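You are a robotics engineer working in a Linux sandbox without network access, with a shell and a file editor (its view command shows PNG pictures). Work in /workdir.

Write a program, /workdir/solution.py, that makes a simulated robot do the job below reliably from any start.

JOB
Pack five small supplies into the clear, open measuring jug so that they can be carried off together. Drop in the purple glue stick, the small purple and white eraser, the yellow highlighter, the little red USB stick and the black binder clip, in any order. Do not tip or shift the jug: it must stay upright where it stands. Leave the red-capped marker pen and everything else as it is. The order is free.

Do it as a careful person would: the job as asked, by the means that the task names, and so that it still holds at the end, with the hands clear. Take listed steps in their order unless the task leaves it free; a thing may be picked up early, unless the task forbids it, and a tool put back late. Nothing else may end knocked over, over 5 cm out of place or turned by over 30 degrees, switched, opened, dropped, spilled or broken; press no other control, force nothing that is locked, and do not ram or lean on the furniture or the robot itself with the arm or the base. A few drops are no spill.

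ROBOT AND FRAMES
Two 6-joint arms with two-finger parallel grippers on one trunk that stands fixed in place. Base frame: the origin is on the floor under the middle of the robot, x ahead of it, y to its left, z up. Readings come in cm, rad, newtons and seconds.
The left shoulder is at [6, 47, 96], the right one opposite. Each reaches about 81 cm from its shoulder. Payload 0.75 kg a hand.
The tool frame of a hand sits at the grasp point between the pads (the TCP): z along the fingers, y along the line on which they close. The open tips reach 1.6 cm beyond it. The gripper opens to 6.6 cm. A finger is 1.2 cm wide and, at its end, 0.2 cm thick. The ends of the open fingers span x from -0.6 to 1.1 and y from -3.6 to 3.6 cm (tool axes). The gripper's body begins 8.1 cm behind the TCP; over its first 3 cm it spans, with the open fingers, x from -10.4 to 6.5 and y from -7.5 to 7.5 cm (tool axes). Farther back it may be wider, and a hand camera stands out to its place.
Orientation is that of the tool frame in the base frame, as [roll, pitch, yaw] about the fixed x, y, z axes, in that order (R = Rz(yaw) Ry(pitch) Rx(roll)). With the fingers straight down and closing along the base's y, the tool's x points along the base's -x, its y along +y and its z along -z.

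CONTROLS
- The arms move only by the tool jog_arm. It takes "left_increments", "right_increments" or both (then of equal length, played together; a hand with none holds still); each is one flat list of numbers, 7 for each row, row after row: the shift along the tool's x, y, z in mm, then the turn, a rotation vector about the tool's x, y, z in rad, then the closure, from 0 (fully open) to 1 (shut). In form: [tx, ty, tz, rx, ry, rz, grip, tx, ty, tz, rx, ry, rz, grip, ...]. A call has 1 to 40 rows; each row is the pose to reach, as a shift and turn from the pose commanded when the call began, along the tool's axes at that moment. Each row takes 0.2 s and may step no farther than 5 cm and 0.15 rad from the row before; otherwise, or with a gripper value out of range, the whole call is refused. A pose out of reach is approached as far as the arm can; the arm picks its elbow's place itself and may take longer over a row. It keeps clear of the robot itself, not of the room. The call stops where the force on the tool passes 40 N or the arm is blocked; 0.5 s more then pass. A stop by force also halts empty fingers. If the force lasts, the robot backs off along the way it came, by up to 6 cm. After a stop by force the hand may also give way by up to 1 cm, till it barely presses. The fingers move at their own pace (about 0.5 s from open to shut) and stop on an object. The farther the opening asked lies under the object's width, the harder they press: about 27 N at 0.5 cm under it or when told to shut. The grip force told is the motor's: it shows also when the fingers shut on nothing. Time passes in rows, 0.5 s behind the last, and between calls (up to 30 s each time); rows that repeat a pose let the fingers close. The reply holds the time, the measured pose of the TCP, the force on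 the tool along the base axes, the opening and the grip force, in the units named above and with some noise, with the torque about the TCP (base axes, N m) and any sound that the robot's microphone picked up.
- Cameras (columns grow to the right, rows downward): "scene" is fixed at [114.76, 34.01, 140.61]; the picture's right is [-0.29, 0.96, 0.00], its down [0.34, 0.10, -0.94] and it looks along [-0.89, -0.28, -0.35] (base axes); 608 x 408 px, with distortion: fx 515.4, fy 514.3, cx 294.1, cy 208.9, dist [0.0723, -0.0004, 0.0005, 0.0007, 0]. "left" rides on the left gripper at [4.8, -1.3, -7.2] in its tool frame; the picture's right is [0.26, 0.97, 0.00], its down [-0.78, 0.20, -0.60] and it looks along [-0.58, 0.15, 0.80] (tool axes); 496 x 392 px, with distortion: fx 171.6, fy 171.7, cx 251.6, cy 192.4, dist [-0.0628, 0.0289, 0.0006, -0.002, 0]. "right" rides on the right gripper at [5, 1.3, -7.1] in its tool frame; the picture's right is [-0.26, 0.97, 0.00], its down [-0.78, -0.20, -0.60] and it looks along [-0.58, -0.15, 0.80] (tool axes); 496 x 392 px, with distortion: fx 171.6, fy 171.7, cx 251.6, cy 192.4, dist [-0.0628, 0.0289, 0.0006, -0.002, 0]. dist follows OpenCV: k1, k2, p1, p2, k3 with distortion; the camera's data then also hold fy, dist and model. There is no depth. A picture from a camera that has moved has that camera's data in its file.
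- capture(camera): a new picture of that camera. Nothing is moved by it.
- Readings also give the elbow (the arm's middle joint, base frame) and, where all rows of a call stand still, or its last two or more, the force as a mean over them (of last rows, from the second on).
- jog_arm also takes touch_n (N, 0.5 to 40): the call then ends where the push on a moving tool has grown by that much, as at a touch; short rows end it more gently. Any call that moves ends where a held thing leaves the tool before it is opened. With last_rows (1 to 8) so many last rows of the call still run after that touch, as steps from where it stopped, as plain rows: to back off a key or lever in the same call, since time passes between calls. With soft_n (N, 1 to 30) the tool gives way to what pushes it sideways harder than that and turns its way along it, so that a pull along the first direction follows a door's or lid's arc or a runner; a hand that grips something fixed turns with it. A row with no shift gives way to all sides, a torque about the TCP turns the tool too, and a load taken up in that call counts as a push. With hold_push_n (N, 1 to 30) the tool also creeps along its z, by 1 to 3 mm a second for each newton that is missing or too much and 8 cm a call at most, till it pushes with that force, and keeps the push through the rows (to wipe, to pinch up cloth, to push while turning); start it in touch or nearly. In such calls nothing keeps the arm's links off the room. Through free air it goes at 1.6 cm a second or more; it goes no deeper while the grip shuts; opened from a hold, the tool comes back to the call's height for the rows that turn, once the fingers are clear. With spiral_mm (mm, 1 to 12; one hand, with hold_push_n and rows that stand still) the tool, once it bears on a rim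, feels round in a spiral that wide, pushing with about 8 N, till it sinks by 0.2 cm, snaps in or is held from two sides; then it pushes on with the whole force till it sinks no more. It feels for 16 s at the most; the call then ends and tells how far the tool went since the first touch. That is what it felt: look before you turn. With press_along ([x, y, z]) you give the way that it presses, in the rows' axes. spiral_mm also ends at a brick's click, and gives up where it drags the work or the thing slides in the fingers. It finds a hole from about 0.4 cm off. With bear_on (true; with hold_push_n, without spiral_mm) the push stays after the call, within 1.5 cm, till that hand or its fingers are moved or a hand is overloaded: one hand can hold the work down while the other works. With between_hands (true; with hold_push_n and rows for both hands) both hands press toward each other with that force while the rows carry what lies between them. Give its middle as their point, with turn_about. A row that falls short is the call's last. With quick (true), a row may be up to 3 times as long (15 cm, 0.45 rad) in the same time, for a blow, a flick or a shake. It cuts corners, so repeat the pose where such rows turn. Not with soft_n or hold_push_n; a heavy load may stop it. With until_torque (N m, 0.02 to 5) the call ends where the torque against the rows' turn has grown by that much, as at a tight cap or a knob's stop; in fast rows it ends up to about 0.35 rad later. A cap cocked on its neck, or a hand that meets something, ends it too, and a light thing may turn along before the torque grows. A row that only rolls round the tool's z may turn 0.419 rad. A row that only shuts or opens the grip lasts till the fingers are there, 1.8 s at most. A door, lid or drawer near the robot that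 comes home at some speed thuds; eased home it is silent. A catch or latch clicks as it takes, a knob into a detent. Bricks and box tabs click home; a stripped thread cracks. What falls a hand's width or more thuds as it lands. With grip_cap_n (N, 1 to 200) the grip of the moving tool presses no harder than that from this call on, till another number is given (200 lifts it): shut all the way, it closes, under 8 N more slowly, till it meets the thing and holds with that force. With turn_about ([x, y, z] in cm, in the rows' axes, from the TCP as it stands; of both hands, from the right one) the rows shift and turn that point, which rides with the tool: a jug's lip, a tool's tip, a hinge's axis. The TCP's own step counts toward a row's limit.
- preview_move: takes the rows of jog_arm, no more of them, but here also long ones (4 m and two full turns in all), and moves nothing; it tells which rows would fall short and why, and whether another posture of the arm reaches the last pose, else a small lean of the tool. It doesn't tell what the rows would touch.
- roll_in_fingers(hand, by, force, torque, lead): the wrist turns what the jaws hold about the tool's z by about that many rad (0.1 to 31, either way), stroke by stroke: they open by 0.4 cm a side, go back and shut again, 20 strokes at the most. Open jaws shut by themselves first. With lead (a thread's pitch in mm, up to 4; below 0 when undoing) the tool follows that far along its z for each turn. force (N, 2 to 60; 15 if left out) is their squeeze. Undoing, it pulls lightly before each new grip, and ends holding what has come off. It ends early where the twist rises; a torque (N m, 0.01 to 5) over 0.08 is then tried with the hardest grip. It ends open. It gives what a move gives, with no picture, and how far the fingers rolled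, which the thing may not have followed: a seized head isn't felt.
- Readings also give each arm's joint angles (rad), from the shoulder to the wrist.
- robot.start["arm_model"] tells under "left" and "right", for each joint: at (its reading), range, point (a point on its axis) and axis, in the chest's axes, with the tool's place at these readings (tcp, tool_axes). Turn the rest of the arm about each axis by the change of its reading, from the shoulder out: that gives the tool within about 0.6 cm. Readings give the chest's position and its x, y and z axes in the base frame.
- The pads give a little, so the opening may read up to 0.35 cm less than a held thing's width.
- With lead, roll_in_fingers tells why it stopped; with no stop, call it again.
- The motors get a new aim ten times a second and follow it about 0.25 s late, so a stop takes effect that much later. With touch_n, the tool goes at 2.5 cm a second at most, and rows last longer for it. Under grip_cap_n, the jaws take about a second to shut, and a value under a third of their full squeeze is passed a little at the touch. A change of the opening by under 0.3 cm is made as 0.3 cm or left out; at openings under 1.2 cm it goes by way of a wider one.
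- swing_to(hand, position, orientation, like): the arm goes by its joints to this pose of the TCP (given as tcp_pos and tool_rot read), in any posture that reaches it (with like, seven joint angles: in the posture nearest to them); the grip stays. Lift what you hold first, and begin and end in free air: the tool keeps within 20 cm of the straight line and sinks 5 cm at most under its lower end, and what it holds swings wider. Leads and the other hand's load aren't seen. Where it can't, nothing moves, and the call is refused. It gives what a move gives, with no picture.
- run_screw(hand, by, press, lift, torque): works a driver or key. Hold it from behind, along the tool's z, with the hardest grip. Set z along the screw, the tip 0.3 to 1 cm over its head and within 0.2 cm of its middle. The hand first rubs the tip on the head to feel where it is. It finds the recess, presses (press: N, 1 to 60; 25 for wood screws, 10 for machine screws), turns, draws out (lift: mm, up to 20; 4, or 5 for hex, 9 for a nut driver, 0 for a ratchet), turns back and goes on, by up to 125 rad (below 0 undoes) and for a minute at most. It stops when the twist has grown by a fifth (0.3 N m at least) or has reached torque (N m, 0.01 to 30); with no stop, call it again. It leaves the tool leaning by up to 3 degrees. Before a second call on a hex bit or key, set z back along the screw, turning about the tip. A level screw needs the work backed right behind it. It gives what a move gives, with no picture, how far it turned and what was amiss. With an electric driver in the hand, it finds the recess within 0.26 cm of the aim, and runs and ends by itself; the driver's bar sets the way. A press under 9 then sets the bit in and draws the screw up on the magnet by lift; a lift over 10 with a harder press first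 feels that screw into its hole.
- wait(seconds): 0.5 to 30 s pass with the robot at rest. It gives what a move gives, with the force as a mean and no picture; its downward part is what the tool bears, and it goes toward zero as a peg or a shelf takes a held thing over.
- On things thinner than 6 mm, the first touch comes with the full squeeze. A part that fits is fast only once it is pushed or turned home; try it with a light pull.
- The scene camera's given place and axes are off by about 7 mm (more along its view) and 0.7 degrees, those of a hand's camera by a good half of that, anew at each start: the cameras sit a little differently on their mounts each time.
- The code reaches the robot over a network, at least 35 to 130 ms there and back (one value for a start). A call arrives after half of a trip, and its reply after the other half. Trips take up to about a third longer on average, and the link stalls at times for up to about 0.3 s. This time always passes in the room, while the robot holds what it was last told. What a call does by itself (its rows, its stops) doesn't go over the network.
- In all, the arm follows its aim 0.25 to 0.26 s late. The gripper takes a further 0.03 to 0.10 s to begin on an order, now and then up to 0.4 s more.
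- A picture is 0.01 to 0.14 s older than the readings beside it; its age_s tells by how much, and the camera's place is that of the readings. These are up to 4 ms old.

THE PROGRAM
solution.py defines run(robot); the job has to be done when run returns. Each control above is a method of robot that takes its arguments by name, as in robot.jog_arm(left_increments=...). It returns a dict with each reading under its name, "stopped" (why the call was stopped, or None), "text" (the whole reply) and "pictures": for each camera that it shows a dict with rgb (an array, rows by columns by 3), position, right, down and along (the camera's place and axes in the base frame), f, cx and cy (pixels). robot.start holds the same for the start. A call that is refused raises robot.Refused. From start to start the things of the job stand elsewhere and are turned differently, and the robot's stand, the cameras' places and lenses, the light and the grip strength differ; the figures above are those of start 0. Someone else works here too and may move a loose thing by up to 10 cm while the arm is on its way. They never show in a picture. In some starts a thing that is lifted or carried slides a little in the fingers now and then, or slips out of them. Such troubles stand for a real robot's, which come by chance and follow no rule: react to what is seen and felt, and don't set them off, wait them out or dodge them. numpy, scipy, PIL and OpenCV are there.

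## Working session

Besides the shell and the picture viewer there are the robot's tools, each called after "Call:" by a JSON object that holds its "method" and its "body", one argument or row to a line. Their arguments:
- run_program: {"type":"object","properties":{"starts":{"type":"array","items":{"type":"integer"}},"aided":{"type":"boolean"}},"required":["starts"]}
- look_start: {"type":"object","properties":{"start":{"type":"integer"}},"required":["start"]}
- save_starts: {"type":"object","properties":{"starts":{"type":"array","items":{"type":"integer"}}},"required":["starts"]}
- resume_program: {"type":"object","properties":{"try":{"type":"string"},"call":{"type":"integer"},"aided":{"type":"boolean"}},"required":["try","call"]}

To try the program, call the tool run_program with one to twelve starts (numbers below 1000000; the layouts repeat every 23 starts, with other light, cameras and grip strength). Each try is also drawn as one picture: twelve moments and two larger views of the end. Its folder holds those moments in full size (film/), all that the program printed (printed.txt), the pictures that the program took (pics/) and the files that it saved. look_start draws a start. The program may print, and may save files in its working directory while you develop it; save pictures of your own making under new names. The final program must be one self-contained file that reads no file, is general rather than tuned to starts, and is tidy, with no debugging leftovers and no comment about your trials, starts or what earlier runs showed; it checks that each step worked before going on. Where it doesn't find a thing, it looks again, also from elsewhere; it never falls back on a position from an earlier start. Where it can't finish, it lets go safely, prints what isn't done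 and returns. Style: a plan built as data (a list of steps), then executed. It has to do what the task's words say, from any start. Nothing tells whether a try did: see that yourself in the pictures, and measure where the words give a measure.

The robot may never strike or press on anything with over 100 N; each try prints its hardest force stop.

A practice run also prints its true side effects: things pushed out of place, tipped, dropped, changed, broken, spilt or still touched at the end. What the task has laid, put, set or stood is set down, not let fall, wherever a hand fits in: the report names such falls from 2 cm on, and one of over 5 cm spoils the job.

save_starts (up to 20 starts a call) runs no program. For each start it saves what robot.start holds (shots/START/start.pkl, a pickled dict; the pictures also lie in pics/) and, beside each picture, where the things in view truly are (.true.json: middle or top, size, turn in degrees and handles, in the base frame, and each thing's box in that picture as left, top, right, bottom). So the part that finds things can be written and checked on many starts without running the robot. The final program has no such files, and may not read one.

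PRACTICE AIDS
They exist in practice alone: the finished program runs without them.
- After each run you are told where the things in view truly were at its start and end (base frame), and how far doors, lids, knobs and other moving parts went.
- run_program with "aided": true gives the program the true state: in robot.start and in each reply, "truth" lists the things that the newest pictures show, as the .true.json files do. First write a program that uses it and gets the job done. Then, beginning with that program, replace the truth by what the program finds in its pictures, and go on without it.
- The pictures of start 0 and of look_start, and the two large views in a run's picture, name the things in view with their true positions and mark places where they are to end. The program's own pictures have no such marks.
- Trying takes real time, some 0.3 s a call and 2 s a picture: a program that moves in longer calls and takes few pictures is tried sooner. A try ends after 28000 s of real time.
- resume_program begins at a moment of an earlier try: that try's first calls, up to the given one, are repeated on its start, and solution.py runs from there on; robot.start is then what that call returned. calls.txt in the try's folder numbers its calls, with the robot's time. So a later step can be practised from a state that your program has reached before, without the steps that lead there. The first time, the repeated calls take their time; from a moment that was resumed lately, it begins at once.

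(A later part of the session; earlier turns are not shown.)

View /workdir/pics/m_scene0.png

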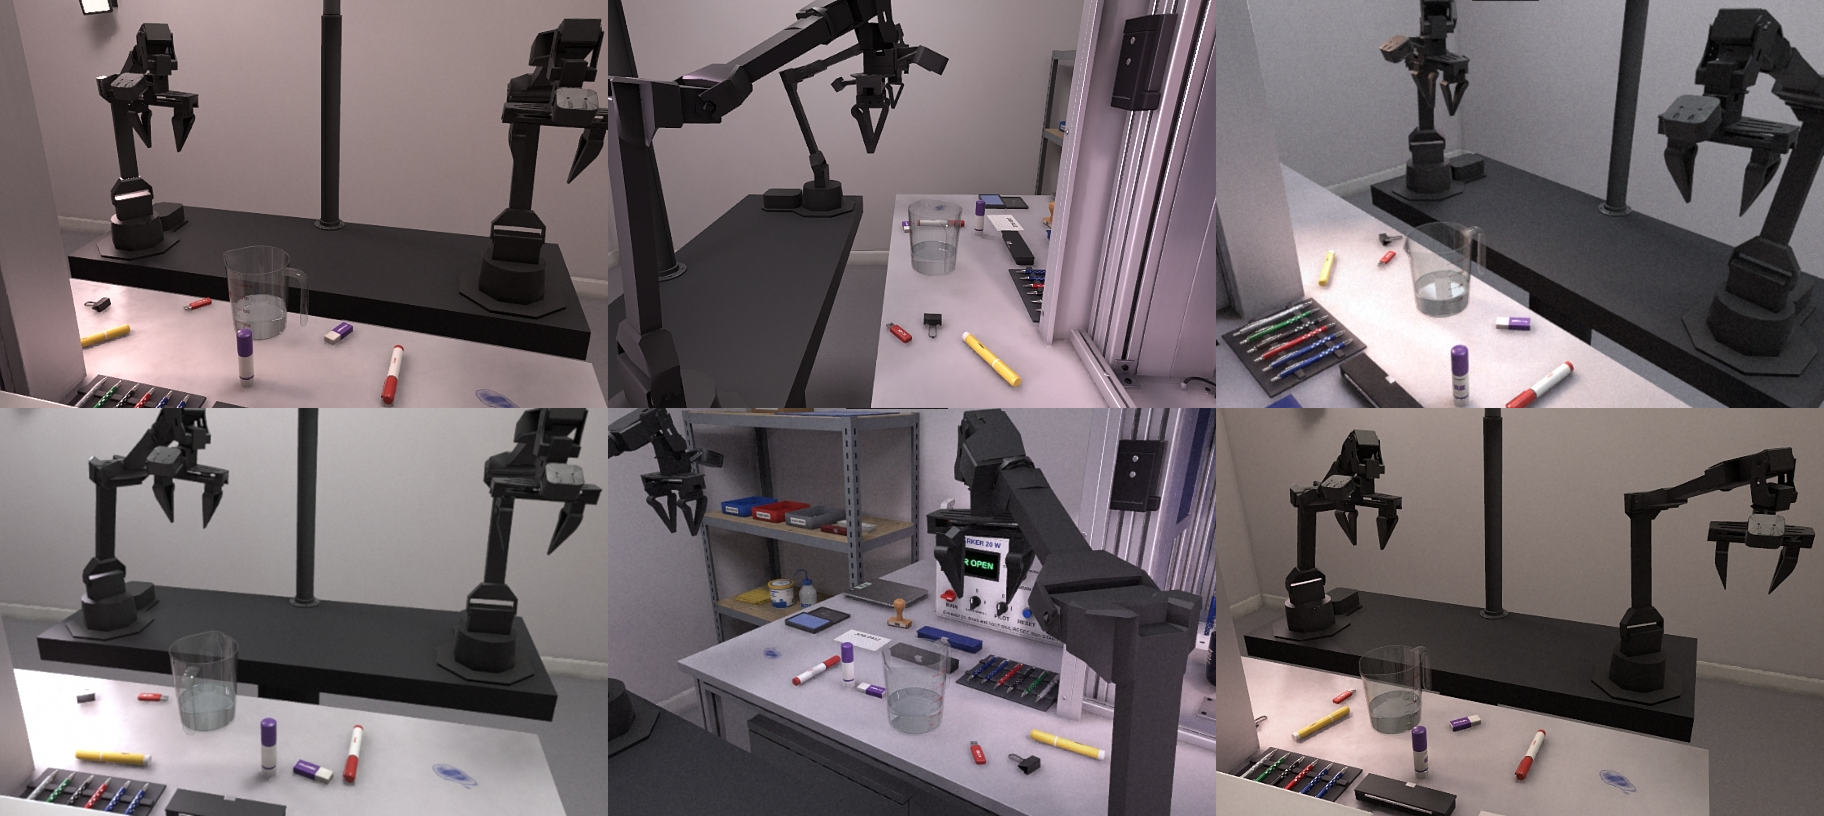

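View /workdir/pics/m_scene1.png

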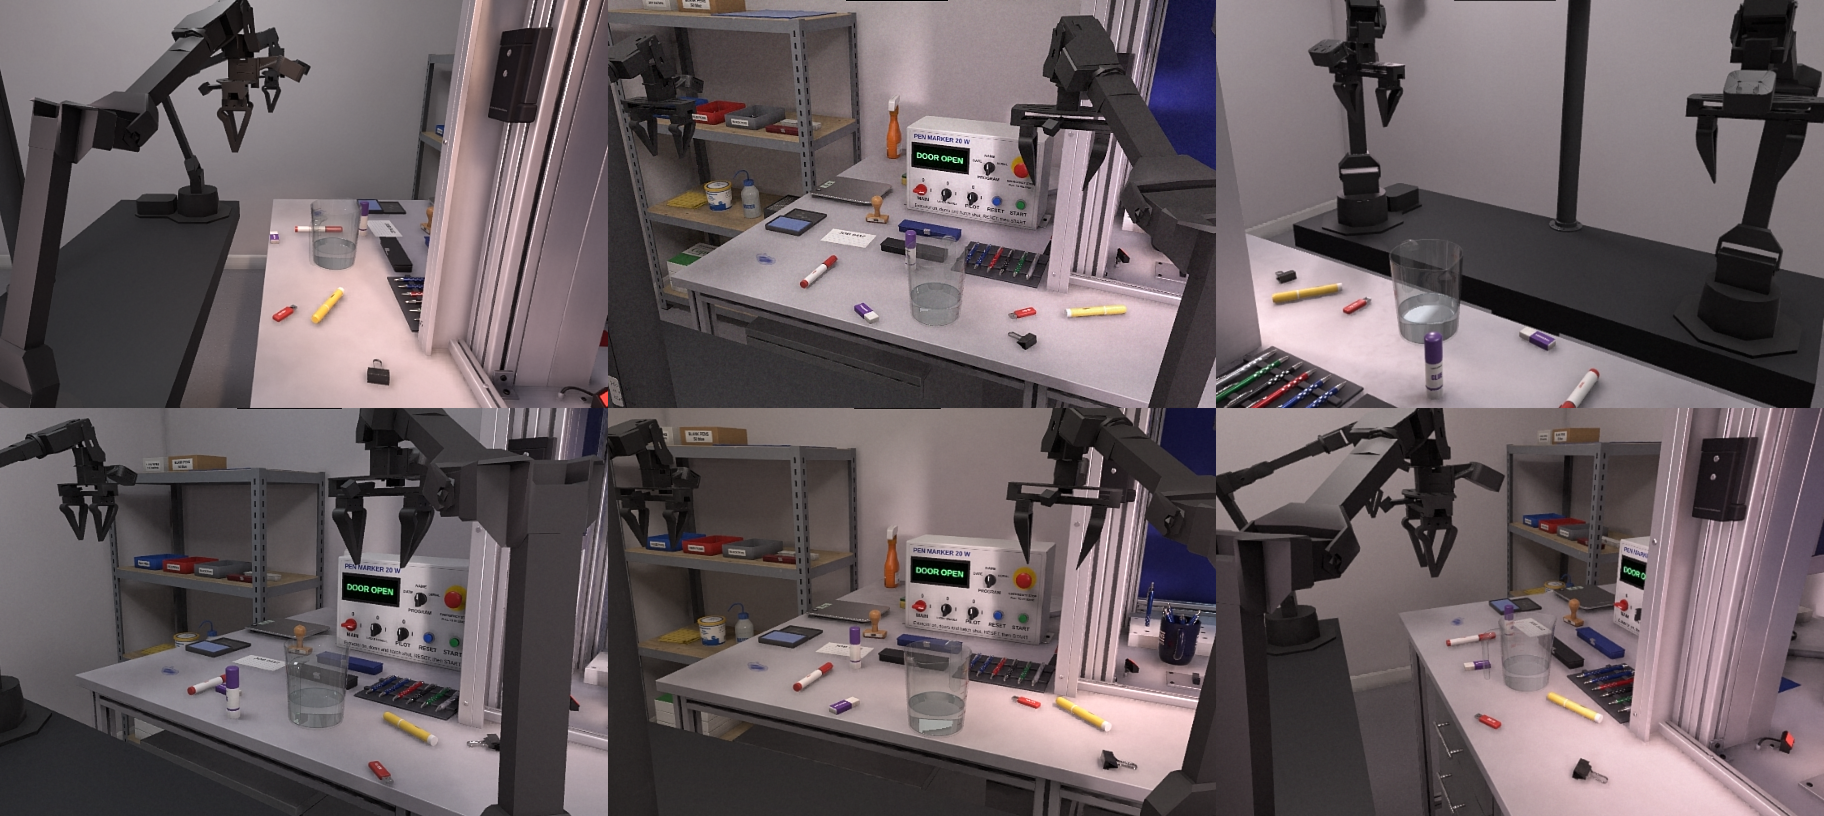

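View /workdir/pics/m_right0.png

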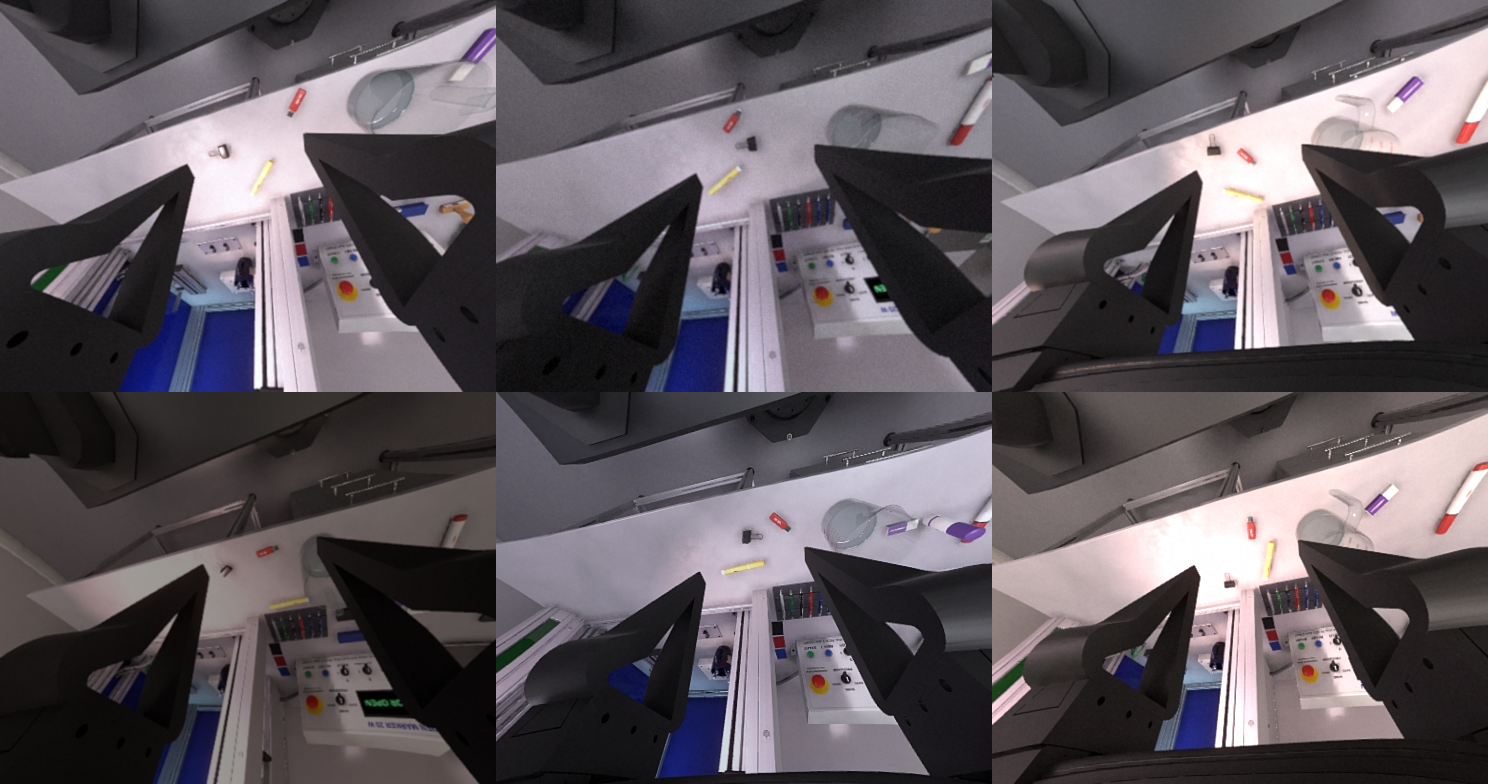

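View /workdir/pics/m_left1.png

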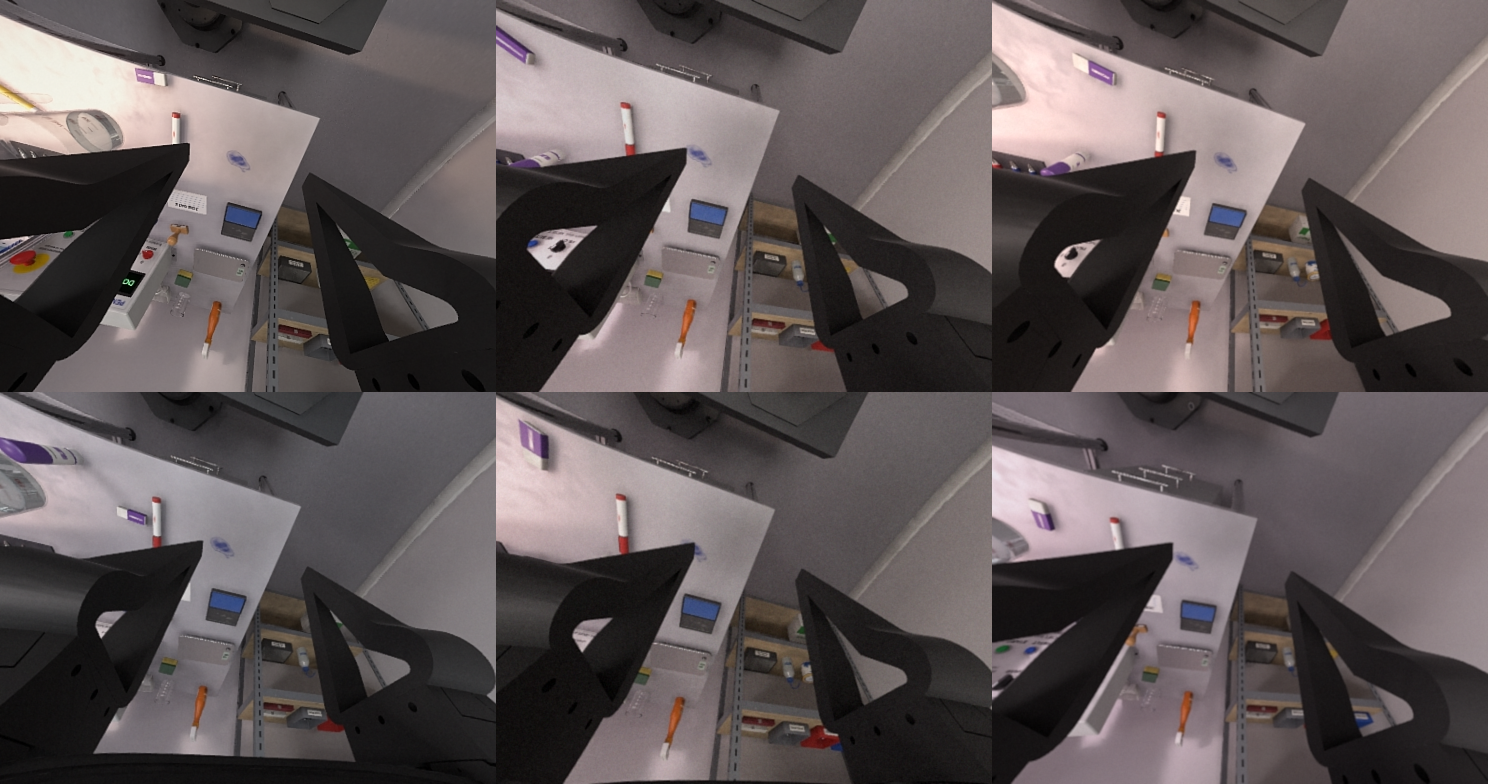

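```bash
cd /workdir; mkdir -p dev; cat > dev/lib.py <<'E'
import json,pickle,numpy as np,cv2
from scipy.spatial.transform import Rotation as Rot
from scipy.optimize import least_squares
np.set_printoptions(precision=2,suppress=True,linewidth=200)
def camR(p): return np.array([p['right'],p['down'],p['along']]).T
def proj(p,P,R=None,C=None):
    R=camR(p) if R is None else R; C=np.array(p['position']) if C is None else C
    q=(np.atleast_2d(P)-C)@R
    x=q[:,0]/q[:,2]; y=q[:,1]/q[:,2]; k1,k2,p1,p2,k3=p['dist']; r2=x*x+y*y
    g=1+k1*r2+k2*r2*r2+k3*r2**3
    return np.c_[p['f']*(x*g+2*p1*x*y+p2*(r2+2*x*x))+p['cx'],p['fy']*(y*g+p1*(r2+2*y*y)+2*p2*x*y)+p['cy']]
def corners(t):
    s=np.array(t['size'])/2; c=np.array([[a,b,d] for a in(-1,1) for b in(-1,1) for d in(-1,1)])*s
    return Rot.from_euler('z',t['yaw'],degrees=True).apply(c)+t['centre']
def toolpose(s,h): return np.array(s[h+'_tcp_pos']),Rot.from_euler('xyz',s[h+'_tool_rot']).as_matrix()
E
cat > dev/mount.py <<'E'
from lib import *
for i in range(12):
    s=pickle.load(open(f'../shots/{i}/start.pkl','rb'))
    for h in ['left','right','scene']:
        p=s['pictures'][h]
        T=[t for t in json.load(open(f'../shots/{i}/pics/000_{h}.true.json'))['things'] if 'box' in t and t['name']!='measuring jug' and t['box'][0]>0 and t['box'][2]<p['rgb'].shape[1]]
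        if h!='scene':
            P,R=toolpose(s,h)
            m=R.T@(p['position']-P); a=R.T@p['along']
        else: P=p['position'];m=a=''
        def res(x):
            D=Rot.from_rotvec(x[:3]).as_matrix(); r=[]
            for t in T:
                u=proj(p,corners(t),D@camR(p),P+D@(p['position']-P)+x[3:])
                r+=list(np.r_[u.min(0),u.max(0)]-t['box'])
            return np.r_[r,x[3:]/0.7]
        o=least_squares(res,np.zeros(6))
        print(i,h,m,a,len(T),'rot',np.degrees(o.x[:3]),'t',o.x[3:],'rms %.1f'%np.sqrt(np.mean(o.fun**2)),p['cx'],p['cy'],p['dist'][:2])
E
cd dev; python3 mount.py
```

```text
0 left [ 4.85 -1.27 -7.27] [-0.58  0.15  0.8 ] 2 rot [ 1.51 -9.37 -3.3 ] t [-4.65  1.05  5.54] rms 7.0 251.6 192.4 [-0.06  0.03]
0 right [ 5.08  1.45 -7.1 ] [-0.58 -0.15  0.8 ] 3 rot [-3.09 -2.05 -2.46] t [0.5  0.41 0.77] rms 1.3 251.6 192.4 [-0.06  0.03]
0 scene   6 rot [-0.65  0.13  1.21] t [3.19 0.89 1.78] rms 4.1 294.1 208.9 [ 0.07 -0.  ]
1 left [ 4.83 -1.3  -7.24] [-0.58  0.15  0.8 ] 2 rot [-1.45 -6.85 -0.41] t [-5.68  2.4   5.17] rms 6.7 251.6 192.4 [-0.06  0.03]
1 right [ 4.73  1.31 -7.27] [-0.58 -0.15  0.8 ] 3 rot [0.33 0.2  1.71] t [-0.08  0.16  0.83] rms 1.0 251.6 192.4 [-0.06  0.03]
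1 scene   6 rot [-0.13  0.5   0.26] t [0.19 0.76 0.61] rms 0.9 294.1 208.9 [ 0.07 -0.  ]
2 left [ 4.81 -1.28 -7.27] [-0.58  0.15  0.8 ] 2 rot [ 7.19 -8.21 -0.17] t [-3.51 -0.54  3.16] rms 4.3 251.6 192.4 [-0.06  0.03]
2 right [ 4.92  1.31 -7.27] [-0.58 -0.15  0.8 ] 4 rot [-1.65  0.31 -3.98] t [-0.18 -0.53  0.96] rms 1.0 251.6 192.4 [-0.06  0.03]
2 scene   6 rot [0.7  1.06 0.07] t [1.34 0.27 0.13] rms 1.2 294.1 208.9 [ 0.07 -0.  ]
3 left [ 4.84 -1.23 -7.24] [-0.58  0.15  0.8 ] 1 rot [-5.75 -3.47  6.17] t [-4.78  2.63  3.36] rms 8.5 251.6 192.4 [-0.06  0.03]
3 right [ 4.75  1.2  -7.29] [-0.58 -0.15  0.8 ] 4 rot [-5.3   2.25 -6.5 ] t [0.63 0.03 1.67] rms 5.4 251.6 192.4 [-0.06  0.03]
3 scene   6 rot [ 0.54  0.12 -0.28] t [ 1.32 -0.45 -0.1 ] rms 1.7 294.1 208.9 [ 0.07 -0.  ]
4 left [ 4.82 -1.27 -7.24] [-0.58  0.15  0.8 ] 3 rot [-1.14 -2.97 -0.05] t [-0.16 -0.77  1.32] rms 1.5 251.6 192.4 [-0.06  0.03]
4 right [ 4.76  1.23 -7.29] [-0.58 -0.15  0.8 ] 5 rot [-3.6  -2.31  2.44] t [-1.13  0.48  0.96] rms 1.3 251.6 192.4 [-0.06  0.03]
4 scene   6 rot [-0.26  0.17 -1.13] t [-0.91  0.57  0.49] rms 2.4 294.1 208.9 [ 0.07 -0.  ]
5 left [ 4.82 -1.3  -7.23] [-0.58  0.15  0.8 ] 0 rot [0. 0. 0.] t [0. 0. 0.] rms 0.0 251.6 192.4 [-0.06  0.03]
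5 right [ 4.85  1.33 -7.22] [-0.58 -0.15  0.8 ] 4 rot [-1.46 -5.09 -0.67] t [-0.37  0.24  0.72] rms 0.9 251.6 192.4 [-0.06  0.03]
5 scene   5 rot [0.45 0.36 0.24] t [2.5  1.46 1.49] rms 4.1 294.1 208.9 [ 0.07 -0.  ]
6 left [ 4.86 -1.28 -7.25] [-0.58  0.15  0.8 ] 2 rot [-6.11 -6.8  -1.9 ] t [-4.07  1.85  4.11] rms 5.1 251.6 192.4 [-0.06  0.03]
6 right [ 4.79  1.35 -7.27] [-0.58 -0.15  0.8 ] 5 rot [ 0.68 -0.8   1.9 ] t [-0.5   0.14  0.18] rms 3.1 251.6 192.4 [-0.06  0.03]
6 scene   6 rot [ 0.36 -1.05 -0.45] t [ 0.47 -0.2   0.6 ] rms 1.7 294.1 208.9 [ 0.07 -0.  ]
7 left [ 4.79 -1.27 -7.27] [-0.58  0.15  0.8 ] 2 rot [-3.36  2.21  2.56] t [-0.01  1.77  2.6 ] rms 2.8 251.6 192.4 [-0.06  0.03]
7 right [ 4.96  1.3  -7.28] [-0.58 -0.15  0.8 ] 4 rot [-1.33  0.9   2.03] t [0.14 0.36 0.28] rms 1.2 251.6 192.4 [-0.06  0.03]
7 scene   6 rot [-0.18 -0.09 -0.71] t [-0.75  0.45  0.81] rms 2.1 294.1 208.9 [ 0.07 -0.  ]
8 left [ 4.86 -1.26 -7.24] [-0.58  0.15  0.8 ] 3 rot [4.33 1.27 2.75] t [ 0.09 -0.51  3.28] rms 3.2 251.6 192.4 [-0.06  0.03]
8 right [ 4.78  1.16 -7.27] [-0.58 -0.15  0.8 ] 3 rot [ 0.35 -0.67  3.32] t [-0.14  0.23  0.02] rms 0.9 251.6 192.4 [-0.06  0.03]
8 scene   6 rot [ 0.63  1.47 -0.51] t [ 2.49  0.99 -1.69] rms 3.5 294.1 208.9 [ 0.07 -0.  ]
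9 left [ 4.84 -1.28 -7.27] [-0.58  0.15  0.8 ] 2 rot [-0.85 -1.43  1.4 ] t [-0.88  0.33  1.67] rms 2.0 251.6 192.4 [-0.06  0.03]
9 right [ 4.9   1.25 -7.23] [-0.58 -0.15  0.8 ] 3 rot [-0.02 -0.93 -2.34] t [ 0.18 -0.56  0.03] rms 1.4 251.6 192.4 [-0.06  0.03]
9 scene   6 rot [-0.43 -0.93 -0.86] t [-0.46  1.66 -1.16] rms 2.7 294.1 208.9 [ 0.07 -0.  ]
10 left [ 4.85 -1.3  -7.26] [-0.58  0.15  0.8 ] 2 rot [-0.94  0.39  3.42] t [-0.78 -0.25  0.45] rms 1.5 251.6 192.4 [-0.06  0.03]
10 right [ 4.76  1.29 -7.26] [-0.58 -0.15  0.8 ] 4 rot [1.95 3.37 2.72] t [0.84 0.42 1.48] rms 1.6 251.6 192.4 [-0.06  0.03]
10 scene   6 rot [-0.57  0.08 -0.15] t [-0.85 -0.13 -0.43] rms 1.1 294.1 208.9 [ 0.07 -0.  ]
11 left [ 4.86 -1.28 -7.25] [-0.58  0.15  0.8 ] 2 rot [ 6.03 -6.44 -2.41] t [-3.37  0.8   4.24] rms 5.2 251.6 192.4 [-0.06  0.03]
11 right [ 4.74  1.33 -7.28] [-0.58 -0.15  0.8 ] 5 rot [-1.44  0.99 -1.14] t [-0.18  0.55  1.67] rms 1.6 251.6 192.4 [-0.06  0.03]
11 scene   6 rot [-0.12  0.28  0.23] t [-0.48 -1.21  0.69] rms 1.3 294.1 208.9 [ 0.07 -0.  ]
```

```bash
cd /workdir; python3 -c "
import cv2,numpy as np
def c(i,x,y,w=170,h=170):
    im=cv2.imread(f'shots/{i}/pics/000_scene.png')[y:y+h,x:x+w]
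    im=(255*(im/255.)**0.6).astype('uint8')
    return cv2.resize(im,(510,510),interpolation=cv2.INTER_CUBIC)
cv2.imwrite('pics/z.png',np.vstack([np.hstack([c(1,190,0),c(2,438,60),c(8,438,40)]),np.hstack([c(0,190,230),c(4,230,200),c(3,120,200)])]))
"
```

```text
(no output)
```

View /workdir/pics/z.png

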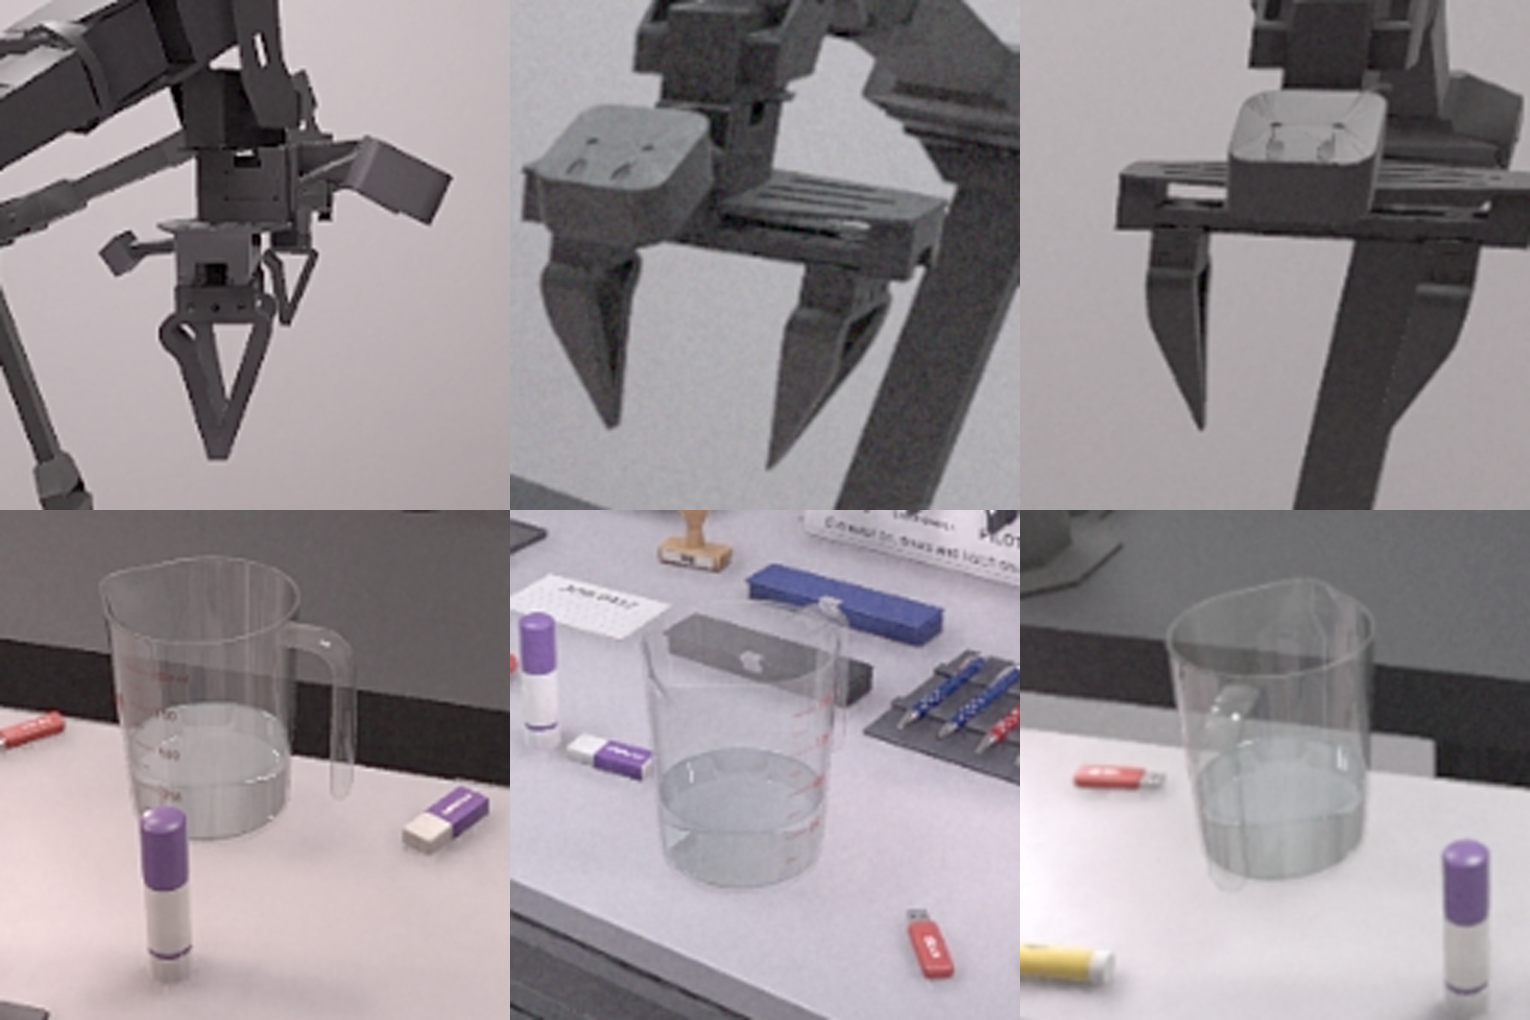

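```bash
cd /workdir; cat > dev/base.py <<'E'
import numpy as np, pickle
from scipy.spatial.transform import Rotation as Rot
np.set_printoptions(precision=2,suppress=True,linewidth=200)
SH={'left':np.array([6,47,96.]),'right':np.array([6,-47,96.])}
DOWN=np.diag([-1.,1,-1])
def ori(yaw,tilt=0,az=0):
    return Rot.from_rotvec(np.radians(tilt)*np.array([np.sin(np.radians(az)),-np.cos(np.radians(az)),0])).as_matrix()@Rot.from_euler('z',yaw,degrees=True).as_matrix()@DOWN
class B:
    def __init__(s,robot):
        s.r=robot; s.s=robot.start; s.g={'left':0,'right':0}; s.log=[robot.start]
    def pose(s,h): return np.array(s.s[h+'_tcp_pos']),Rot.from_euler('xyz',s.s[h+'_tool_rot']).as_matrix()
    def move(s,h,p=None,R=None,g=None,step=3.,hold=0,**kw):
        P,Q=s.pose(h)
        p=P if p is None else np.array(p,float); R=Q if R is None else R
        if g is not None: s.g[h]=g
        d=Q.T@(p-P)*10; w=Rot.from_matrix(Q.T@R).as_rotvec()
        n=int(min(38,max(1,np.ceil(np.linalg.norm(d)/10/step),np.ceil(np.linalg.norm(w)/0.12))))
        rows=[]
        for k in list(range(1,n+1))+[n]*hold: rows+=list(d*k/n)+list(w*k/n)+[s.g[h]]
        s.s=s.r.jog_arm(**{h+'_increments':[float(x) for x in rows]},**kw)
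        P,Q=s.pose(h)
        print('%.1f'%s.s['time_s'],h,'to',p,'err',P-p,'rot',np.degrees(Rot.from_matrix(Q@R.T).as_rotvec()),'F',s.s[h+'_ft_force'],'w',s.s[h+'_grip_width'],s.s[h+'_gripper_force'],s.s['stopped'],list(s.s.get('pictures',{})))
        return s.s
    def cap(s,c):
        o=s.r.capture(camera=c); o=dict(o); o['prev']={k:v for k,v in s.s.items() if k!='pictures'}; s.log.append(o); return o
    def save(s): pickle.dump(s.log,open('log.pkl','wb'))
E
cat dev/base.py > solution.py; cat >> solution.py <<'E'
def run(robot):
    b=B(robot)
    print(robot.start.get('truth'))
    first=True
    for h,sg in (('right',-1),('left',1)):
        for p,yaw,tilt in [((38,25,112),0,0),((38,15,112),0,0),((42,25,104),0,0),((38,32,104),0,0),((38,22,108),45,0),((38,22,108),-45,0),((38,22,108),-90*sg,0),((40,22,108),-150*sg,0),((38,22,108),-60*sg,0),((40,8,110),-50*sg,30),((42,2,108),-50*sg,45),((38,25,112),0,0)]:
            p=np.array(p)*[1,sg,1]
            for k in range(2): b.move(h,p,ori(yaw,tilt,yaw))
            o=b.cap(h)
            if first: print(b.s['text']); print(o['text'],o.keys()); first=False
        for g in (0.5,1,0):
            b.move(h,g=g,hold=2); b.cap(h)
        b.cap('scene')
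        b.move(h,(28,42*sg,116),ori(0))
    b.save()
E
```

```text
(no output)
```

Call:
{"method": "run_program", "body": {
  "starts": [0,4],
  "aided": true
}}

```text
start 0: the program ran to its end; ended at 91 s after 88 calls; force stops 0; side effects: none; picture: runs/002_start0/film.png
truly, at the start (base frame, cm): glue stick middle [52.4, 4.6, 89.8], turned -77.0 degrees; measuring jug middle [37.0, 2.2, 92.2], turned 82.0 degrees; eraser middle [35.3, 15.9, 85.6], turned -24.0 degrees; highlighter middle [49.6, -26.7, 85.8], turned 139.0 degrees; usb stick middle [33.3, -14.5, 85.4], turned -41.0 degrees; binder clip middle [39.0, -35.0, 85.8], turned 177.0 degrees; marker pen middle [44.0, 27.0, 85.9], turned 0.0 degrees
truly, at the end (base frame, cm): glue stick middle [52.4, 4.6, 89.8], turned -77.0 degrees; measuring jug middle [37.0, 2.2, 92.2], turned 82.0 degrees; eraser middle [35.3, 15.9, 85.6], turned -24.0 degrees; highlighter middle [49.6, -26.7, 85.8], turned 139.0 degrees; usb stick middle [33.3, -14.5, 85.4], turned -41.0 degrees; binder clip middle [39.0, -35.0, 85.8], turned 177.0 degrees; marker pen middle [44.0, 27.0, 85.9], turned 0.0 degrees
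truly, parts that move: pen case lid turns from 0 (shut) to 100 (open) degrees: -0 at the start, -0 to -0 on the way, -0 at the end; pen button slides from 0 (shut) to 5 (open) mm: -0 at the start, -0 to -0 on the way, -0 at the end; pen case lid turns from 0 (shut) to 100 (open) degrees: -0 at the start, -0 to -0 on the way, -0 at the end; pen case lid turns from 0 (shut) to 100 (open) degrees: -0 at the start, -0 to -0 on the way, -0 at the end
t [-0.21 -0.63 -0.09] F [14.9, -7.6, 5.2] w 6.6 0.1 None []
57.1 left to [ 38.  32. 104.] err [0.01 0.15 0.23] rot [-0.32 -0.23  0.32] F [12.7, -5.4, 6.1] w 6.6 0.1 None []
59.3 left to [ 38.  22. 108.] err [-0.57  0.31  0.52] rot [-0.23 -0.47 -0.22] F [-13.4, 11.1, -10.3] w 6.6 0.0 None []
60.1 left to [ 38.  22. 108.] err [-0.09 -0.11  0.02] rot [ 0.02 -0.15 -0.1 ] F [-13.7, 11.1, -9.8] w 6.6 0.1 None []
63.7 left to [ 38.  22. 108.] err [ 0.01 -0.13  0.02] rot [-0.1  -0.14  0.22] F [-7.0, 5.4, -3.3] w 6.6 0.1 None []
64.5 left to [ 38.  22. 108.] err [ 0.06 -0.08  0.01] rot [-0.19 -0.14  0.1 ] F [-2.7, 0.9, 1.6] w 6.6 0.1 None []
66.7 left to [ 38.  22. 108.] err [ 0.05  0.14 -0.04] rot [0.23 0.21 0.01] F [-2.4, 2.2, 0.2] w 6.6 0.0 None []
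67.5 left to [ 38.  22. 108.] err [ 0.08  0.12 -0.05] rot [0.23 0.21 0.01] F [-4.2, 3.4, -1.4] w 6.6 0.1 None []
70.1 left to [ 40.  22. 108.] err [-0.26 -0.15 -0.07] rot [-0.17  0.1   0.08] F [-7.6, 5.2, -2.0] w 6.6 0.0 None []
71.0 left to [ 40.  22. 108.] err [-0.01 -0.07 -0.01] rot [-0.06 -0.3  -0.03] F [-16.2, 11.6, -10.5] w 6.6 0.1 None []
74.7 left to [ 38.  22. 108.] err [ 0.69 -0.06 -1.14] rot [ 1.15  1.22 -0.42] F [15.8, -12.0, 6.6] w 6.6 0.1 None []
75.5 left to [ 38.  22. 108.] err [-0.01  0.06  0.01] rot [-0.19 -0.01  0.09] F [16.7, -11.8, 9.2] w 6.6 0.0 None []
77.3 left to [ 40.   8. 110.] err [-0.71  0.51  1.27] rot [-0.18 -0.71  0.25] F [-12.1, 13.5, -9.3] w 6.6 0.0 None []
78.2 left to [ 40.   8. 110.] err [-0.06 -0.17  0.08] rot [-0.32 -0.37 -0.35] F [-12.9, 13.5, -8.8] w 6.6 0.0 None []
79.5 left to [ 42.   2. 108.] err [ 0.27 -0.01  0.58] rot [-0.61 -0.22  0.18] F [2.6, -1.4, 7.3] w 6.6 0.1 None []
80.4 left to [ 42.   2. 108.] err [ 0.15 -0.12 -0.13] rot [ 0.02 -0.07  0.07] F [-3.7, 4.3, 0.1] w 6.6 0.1 None []
83.1 left to [ 38.  25. 112.] err [ 0.18 -0.43 -1.74] rot [ 1.3   1.48 -0.51] F [-0.1, -0.4, -8.8] w 6.6 0.0 None []
84.0 left to [ 38.  25. 112.] err [0.02 0.07 0.02] rot [-0.09  0.29  0.32] F [-1.1, -1.1, -7.4] w 6.6 0.0 None []
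85.5 left to [ 38.02  25.07 112.02] err [-0.04  0.04  0.16] rot [-0.11 -0.    0.06] F [-1.4, 0.7, -8.9] w 3.3 0.0 None []
87.1 left to [ 37.98  25.11 112.18] err [0.   0.01 0.14] rot [-0.11 -0.17  0.  ] F [-2.4, 0.9, -8.8] w 0.0 21.8 None []
88.9 left to [ 37.98  25.12 112.32] err [-0.01  0.    0.04] rot [0. 0. 0.] F [2.0, -1.9, -4.9] w 6.6 0.0 None []
91.2 left to [ 28.  42. 116.] err [0.06 0.27 0.35] rot [-1.12 -0.97  0.08] F [10.5, -3.6, 8.4] w 6.6 0.0 None []

start 4: the program ran to its end; ended at 91 s after 88 calls; force stops 0; side effects: none; picture: runs/002_start4/film.png
truly, at the start (base frame, cm): glue stick middle [43.7, 17.8, 89.8], turned 83.0 degrees; measuring jug middle [42.1, -1.4, 92.2], turned -4.0 degrees; eraser middle [44.2, 11.9, 85.6], turned 97.0 degrees; highlighter middle [48.8, -27.2, 85.8], turned 95.0 degrees; usb stick middle [38.3, -15.7, 85.4], turned 42.0 degrees; binder clip middle [40.4, -22.8, 85.8], turned -15.0 degrees; marker pen middle [44.0, 27.0, 85.9], turned 0.0 degrees
truly, at the end (base frame, cm): glue stick middle [43.7, 17.8, 89.8], turned 83.0 degrees; measuring jug middle [42.1, -1.4, 92.2], turned -4.0 degrees; eraser middle [44.2, 11.9, 85.6], turned 97.0 degrees; highlighter middle [48.8, -27.2, 85.8], turned 95.0 degrees; usb stick middle [38.3, -15.7, 85.4], turned 42.0 degrees; binder clip middle [40.4, -22.8, 85.8], turned -15.0 degrees; marker pen middle [44.0, 27.0, 85.9], turned 0.0 degrees
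truly, parts that move: pen case lid turns from 0 (shut) to 100 (open) degrees: -0 at the start, -0 to -0 on the way, -0 at the end; pen button slides from 0 (shut) to 5 (open) mm: -0 at the start, -0 to -0 on the way, -0 at the end; pen case lid turns from 0 (shut) to 100 (open) degrees: -0 at the start, -0 to -0 on the way, -0 at the end; pen case lid turns from 0 (shut) to 100 (open) degrees: -0 at the start, -0 to -0 on the way, -0 at the end
 -0.63  0.09] F [13.5, -7.0, 5.4] w 6.6 0.1 None []
56.5 left to [ 38.  32. 104.] err [-0.07  0.09  0.25] rot [-0.2  -0.57  0.2 ] F [8.4, -4.6, 2.0] w 6.6 0.1 None []
58.7 left to [ 38.  22. 108.] err [-0.26  0.51  0.32] rot [-0.19 -0.51 -0.39] F [-12.2, 10.4, -8.4] w 6.6 0.1 None []
59.5 left to [ 38.  22. 108.] err [-0.05  0.04  0.05] rot [ 0.1  -0.06  0.41] F [-12.9, 10.7, -8.7] w 6.6 0.0 None []
63.1 left to [ 38.  22. 108.] err [ 0.   -0.17 -0.08] rot [0.14 0.19 0.22] F [-1.7, 1.5, 0.3] w 6.6 0.0 None []
63.9 left to [ 38.  22. 108.] err [ 0.02 -0.19 -0.08] rot [ 0.15  0.1  -0.01] F [-1.8, 0.4, -0.4] w 6.6 0.0 None []
66.1 left to [ 38.  22. 108.] err [ 0.13 -0.06 -0.12] rot [ 0.17  0.09 -0.16] F [7.0, -7.4, 8.0] w 6.6 0.0 None []
66.9 left to [ 38.  22. 108.] err [ 0.09 -0.02 -0.25] rot [ 0.12  0.38 -0.22] F [9.7, -9.0, 7.0] w 6.6 0.1 None []
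69.5 left to [ 40.  22. 108.] err [-0.47  0.24  0.54] rot [-0.59 -0.54  0.19] F [-14.8, 9.1, -9.1] w 6.6 0.0 None []
70.4 left to [ 40.  22. 108.] err [ 0.08 -0.03  0.01] rot [ 0.02  0.01 -0.32] F [-15.9, 9.9, -9.7] w 6.6 0.1 None []
74.0 left to [ 38.  22. 108.] err [ 0.6  -0.14 -1.13] rot [ 1.05  1.04 -0.19] F [16.3, -12.1, 6.3] w 6.6 0.1 None []
74.8 left to [ 38.  22. 108.] err [-0.01  0.    0.03] rot [-0.09 -0.08  0.32] F [16.0, -11.5, 8.1] w 6.6 0.0 None []
76.6 left to [ 40.   8. 110.] err [-0.54  0.51  1.19] rot [-0.18 -0.45 -0.09] F [-10.1, 13.1, -7.3] w 6.6 0.1 None []
77.4 left to [ 40.   8. 110.] err [ 0.   -0.19  0.46] rot [-0.68 -0.93  0.05] F [-0.2, 2.3, 4.4] w 6.6 0.0 None []
79.0 left to [ 42.   2. 108.] err [ 0.09  0.09 -0.05] rot [0.05 0.07 0.04] F [0.3, 0.7, 5.4] w 6.6 0.1 None []
79.8 left to [ 42.   2. 108.] err [ 0.09 -0.01 -0.27] rot [0.23 0.21 0.22] F [-6.6, 12.4, -3.8] w 6.6 0.1 None []
82.6 left to [ 38.  25. 112.] err [ 0.28 -0.36 -1.39] rot [ 0.61  1.32 -0.5 ] F [-1.5, -0.4, -8.2] w 6.6 0.1 None []
83.4 left to [ 38.  25. 112.] err [-0.04 -0.02 -0.22] rot [ 0.09  0.4  -0.15] F [0.2, -0.5, -8.5] w 6.6 0.0 None []
85.0 left to [ 37.96  24.98 111.78] err [0.03 0.1  0.16] rot [-0.11 -0.29  0.35] F [1.9, -0.7, -7.2] w 3.3 0.1 None []
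86.5 left to [ 37.99  25.08 111.94] err [-0.03  0.05  0.07] rot [-0.07 -0.11  0.  ] F [5.3, -4.2, -1.8] w 0.0 22.5 None []
88.3 left to [ 37.96  25.13 112.01] err [ 0.03 -0.02  0.1 ] rot [-0.11 -0.12 -0.  ] F [10.1, -6.1, 4.1] w 6.6 0.1 None []
90.7 left to [ 28.  42. 116.] err [-0.12  0.01  0.53] rot [-1.12 -0.92  0.25] F [11.1, -4.2, 8.6] w 6.6 0.0 None []
```

```bash
cd /workdir; ls runs/002_start0 runs/002_start0/pics | head -30; head -c 5000 runs/002_start0/printed.txt | cut -c1-300 | head -50; python3 -c "
import pickle,cv2,numpy as np
L=pickle.load(open('runs/002_start0/log.pkl','rb'))
print(len(L)); print(L[1]['truth'] if isinstance(L[1]['truth'],dict) else L[1]['truth'][:2])
ims=[list(o['pictures'].values())[0]['rgb'][:,:,::-1] for o in L[1:16]]
ims=ims[:11]+[ims[13]]
cv2.imwrite('pics/z.png',np.vstack([np.hstack(ims[i:i+4]) for i in (0,4,8)]))
"
```

```text
runs/002_start0:
calls.txt
film
film.png
log.pkl
pics
printed.txt
solution.py

runs/002_start0/pics:
000_left.json
000_left.png
000_right.json
000_right.png
000_scene.json
000_scene.png
003_right.json
003_right.png
006_right.json
006_right.png
010_right.json
010_right.png
013_right.json
013_right.png
017_right.json
017_right.png
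021_right.json
021_right.png
025_right.json
025_right.png
[{'name': 'glue stick', 'centre': [52.4, 4.6, 89.8], 'size': [2.5, 2.4, 9.7], 'yaw': -77.0, 'tilt': 0, 'foot_top_z': [85.0, 94.7]}, {'name': 'measuring jug', 'centre': [37.0, 2.2, 92.2], 'size': [17.3, 12.0, 14.5], 'yaw': 82.0, 'tilt': 0, 'foot_top_z': [85.0, 99.5], 'handles': [[38.2, 10.2, 93.0]]},
1.6 right to [ 38. -25. 112.] err [-0.15 -0.2   0.32] rot [ 0.09 -0.11  0.09] F [-3.3, -1.5, 2.7] w 6.6 0.1 None []
2.4 right to [ 38. -25. 112.] err [ 0.1  -0.07  0.01] rot [ 0.21 -0.17  0.09] F [-3.0, -2.1, 2.8] w 6.6 0.1 None []
time_s: 2.4
left_tcp_pos: [30.06, 47.0, 117.85]
left_tool_rot: [3.141, -0.007, 3.14]
left_ft_force: [-2.8, 2.2, -3.7]
left_moment: [-0.09, -0.24, -0.08]
left_grip_width: 6.6
left_gripper_force: 0.0
left_joint angles: [-0.002, -0.312, 0.0, 1.491, 0.002, 1.969, -0.003]
left_elbow: [2.5, 47.0, 126.4]
right_tcp_pos: [38.1, -25.07, 112.01]
right_tool_rot: [3.138, 0.003, -3.14]
right_ft_force: [-3.0, -2.1, 2.8]
right_moment: [-0.31, 0.28, -0.02]
right_grip_width: 6.6
right_gripper_force: 0.1
right_joint angles: [0.599, 0.124, 0.0, 1.211, 0.002, 1.801, 0.597]
right_elbow: [13.99, -41.61, 125.0]
right joints allow a turn about the tool's z of: [2.443, -3.665]
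chest position: [0.0, -0.01, 96.0]
chest axes: [[1.0, 0.0, 0.0], [0.0, 1.0, 0.0], [0.0, 0.0, 1.0]]
taken dict_keys(['stopped', 'text', 'taken', 'truth', 'pictures', 'prev'])
4.0 right to [ 38. -15. 112.] err [-0.01 -0.05 -0.5 ] rot [-0.09  0.17  0.03] F [-14.7, -14.6, -14.1] w 6.6 0.1 None []
4.8 right to [ 38. -15. 112.] err [0.05 0.05 0.04] rot [-0.09  0.11 -0.09] F [-15.9, -17.2, -14.3] w 6.6 0.1 None []
6.7 right to [ 42. -25. 104.] err [-0.04  0.43 -0.97] rot [-1.01  1.61 -0.19] F [17.4, 11.2, 4.7] w 6.6 0.0 None []
7.5 right to [ 42. -25. 104.] err [ 0.11  0.04 -0.05] rot [ 0.26 -0.11 -0.09] F [15.8, 10.1, 5.0] w 6.6 0.1 None []
8.9 right to [ 38. -32. 104.] err [0.18 0.03 0.46] rot [ 0.49 -0.11  0.03] F [13.4, 7.4, 5.6] w 6.6 0.1 None []
9.7 right to [ 38. -32. 104.] err [ 0.02 -0.14 -0.07] rot [0.38 0.   0.03] F [14.8, 5.7, 5.5] w 6.6 0.1 None []
11.9 right to [ 38. -22. 108.] err [-0.46 -0.32  0.56] rot [ 0.21 -1.32 -0.68] F [-11.2, -9.9, -10.1] w 6.6 0.1 None []
12.7 right to [ 38. -22. 108.] err [-0.07  0.2   0.03] rot [-0.14 -0.31  0.58] F [-13.9, -8.7, -9.9] w 6.6 0.0 None []
16.5 right to [ 38. -22. 108.] err [ 0.1   0.04 -0.01] rot [-0.07  0.39  1.02] F [-9.6, -6.7, -6.4] w 6.6 0.0 None []
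17.4 right to [ 38. -22. 108.] err [ 0.13 -0.01 -0.04] rot [-0.23  0.23 -0.7 ] F [6.5, 3.9, 7.2] w 6.6 0.1 None []
22.1 right to [ 38. -22. 108.] err [ 0.13  0.06 -0.52] rot [-0.29  0.09 -0.7 ] F [9.2, 6.2, 6.0] w 6.6 0.0 None []
22.9 right to [ 38. -22. 108.] err [ 0.01 -0.05 -0.48] rot [-0.52  0.49  0.27] F [-3.4, -2.3, -7.8] w 6.6 0.1 None []
25.5 right to [ 40. -22. 108.] err [-0.35  0.03  1.08] rot [ 0.82 -0.94 -0.02] F [-14.1, -9.6, -9.8] w 6.6 0.1 None []
26.6 right to [ 40. -22. 108.] err [0.06 0.01 0.4 ] rot [ 0.77 -0.44  0.32] F [-2.6, -0.2, 3.0] w 6.6 0.1 None []
30.1 right to [ 38. -22. 108.] err [ 0.5   0.09 -1.52] rot [-1.58  1.74  0.35] F [15.6, 12.0, 5.6] w 6.6 0.0 None []
31.0 right to [ 38. -22. 108.] err [-0.01 -0.12 -0.02] rot [-0.2  -0.12 -0.26] F [16.0, 11.7, 6.9] w 6.6 0.2 None []
32.7 right to [ 40.  -8. 110.] err [-0.72 -0.6   1.25] rot [ 0.63 -0.63  0.18] F [-8.7, -12.3, -6.7] w 6.6 0.1 None []
33.6 right to [ 40.  -8. 110.] err [0.1  0.16 0.09] rot [ 0.05 -0.34 -0.19] F [-11.3, -12.9, -8.8] w 6.6 0.0 None []
34.9 right to [ 42.  -2. 108.] err [0.2  0.08 0.65] rot [ 0.38 -0.13  0.03] F [2.7, 0.4, 6.8] w 6.6 0.0 None []
35.8 right to [ 42.  -2. 108.] err [ 0.08  0.1  -0.23] rot [-0.06 -0.4  -0.18] F [3.4, 2.0, 6.9] w 6.6 0.0 None []
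38.5 right to [ 38. -25. 112.] err [ 0.21  0.46 -1.53] rot [-0.79  1.49  0.62] F [3.3, 2.1, -6.2] w 6.6 0.0 None []
39.4 right to [ 38. -25. 112.] err [-0.09  0.01  0.03] rot [ 0.03  0.29 -0.03] F [0.0, 0.9, -8.2] w 6.6 0.0 None []
40.9 right to [ 37.91 -24.99 112.03] err [ 0.02 -0.09  0.11] rot [ 0.06 -0.   -0.17] F [4.7, 2.9, -1.4] w 3.3 0.0 None []
42.5 right to [ 37.93 -25.08 112.14] err [ 0.02 -0.03  0.05] rot [-0.   -0.17 -0.29] F [3.0, 1.4, -4.9] w 0.0 21.3 None []
44.3 right to [ 37.95 -25.11 112.19] err [-0.03 -0.09  0.12] rot [-0.07  0.    0.  ] F [6.1, 3.8, -0.2] w 6.57 0.0 None []
46.6 right to [ 28. -42. 116.] err [ 0.16 -0.
33
[{'name': 'glue stick', 'centre': [52.4, 4.6, 89.8], 'size': [2.5, 2.4, 9.7], 'yaw': -77.0, 'tilt': 0, 'foot_top_z': [85.0, 94.7]}, {'name': 'measuring jug', 'centre': [37.0, 2.2, 92.2], 'size': [17.3, 12.0, 14.5], 'yaw': 82.0, 'tilt': 0, 'foot_top_z': [85.0, 99.5], 'handles': [[38.2, 10.2, 93.0]]}]
```

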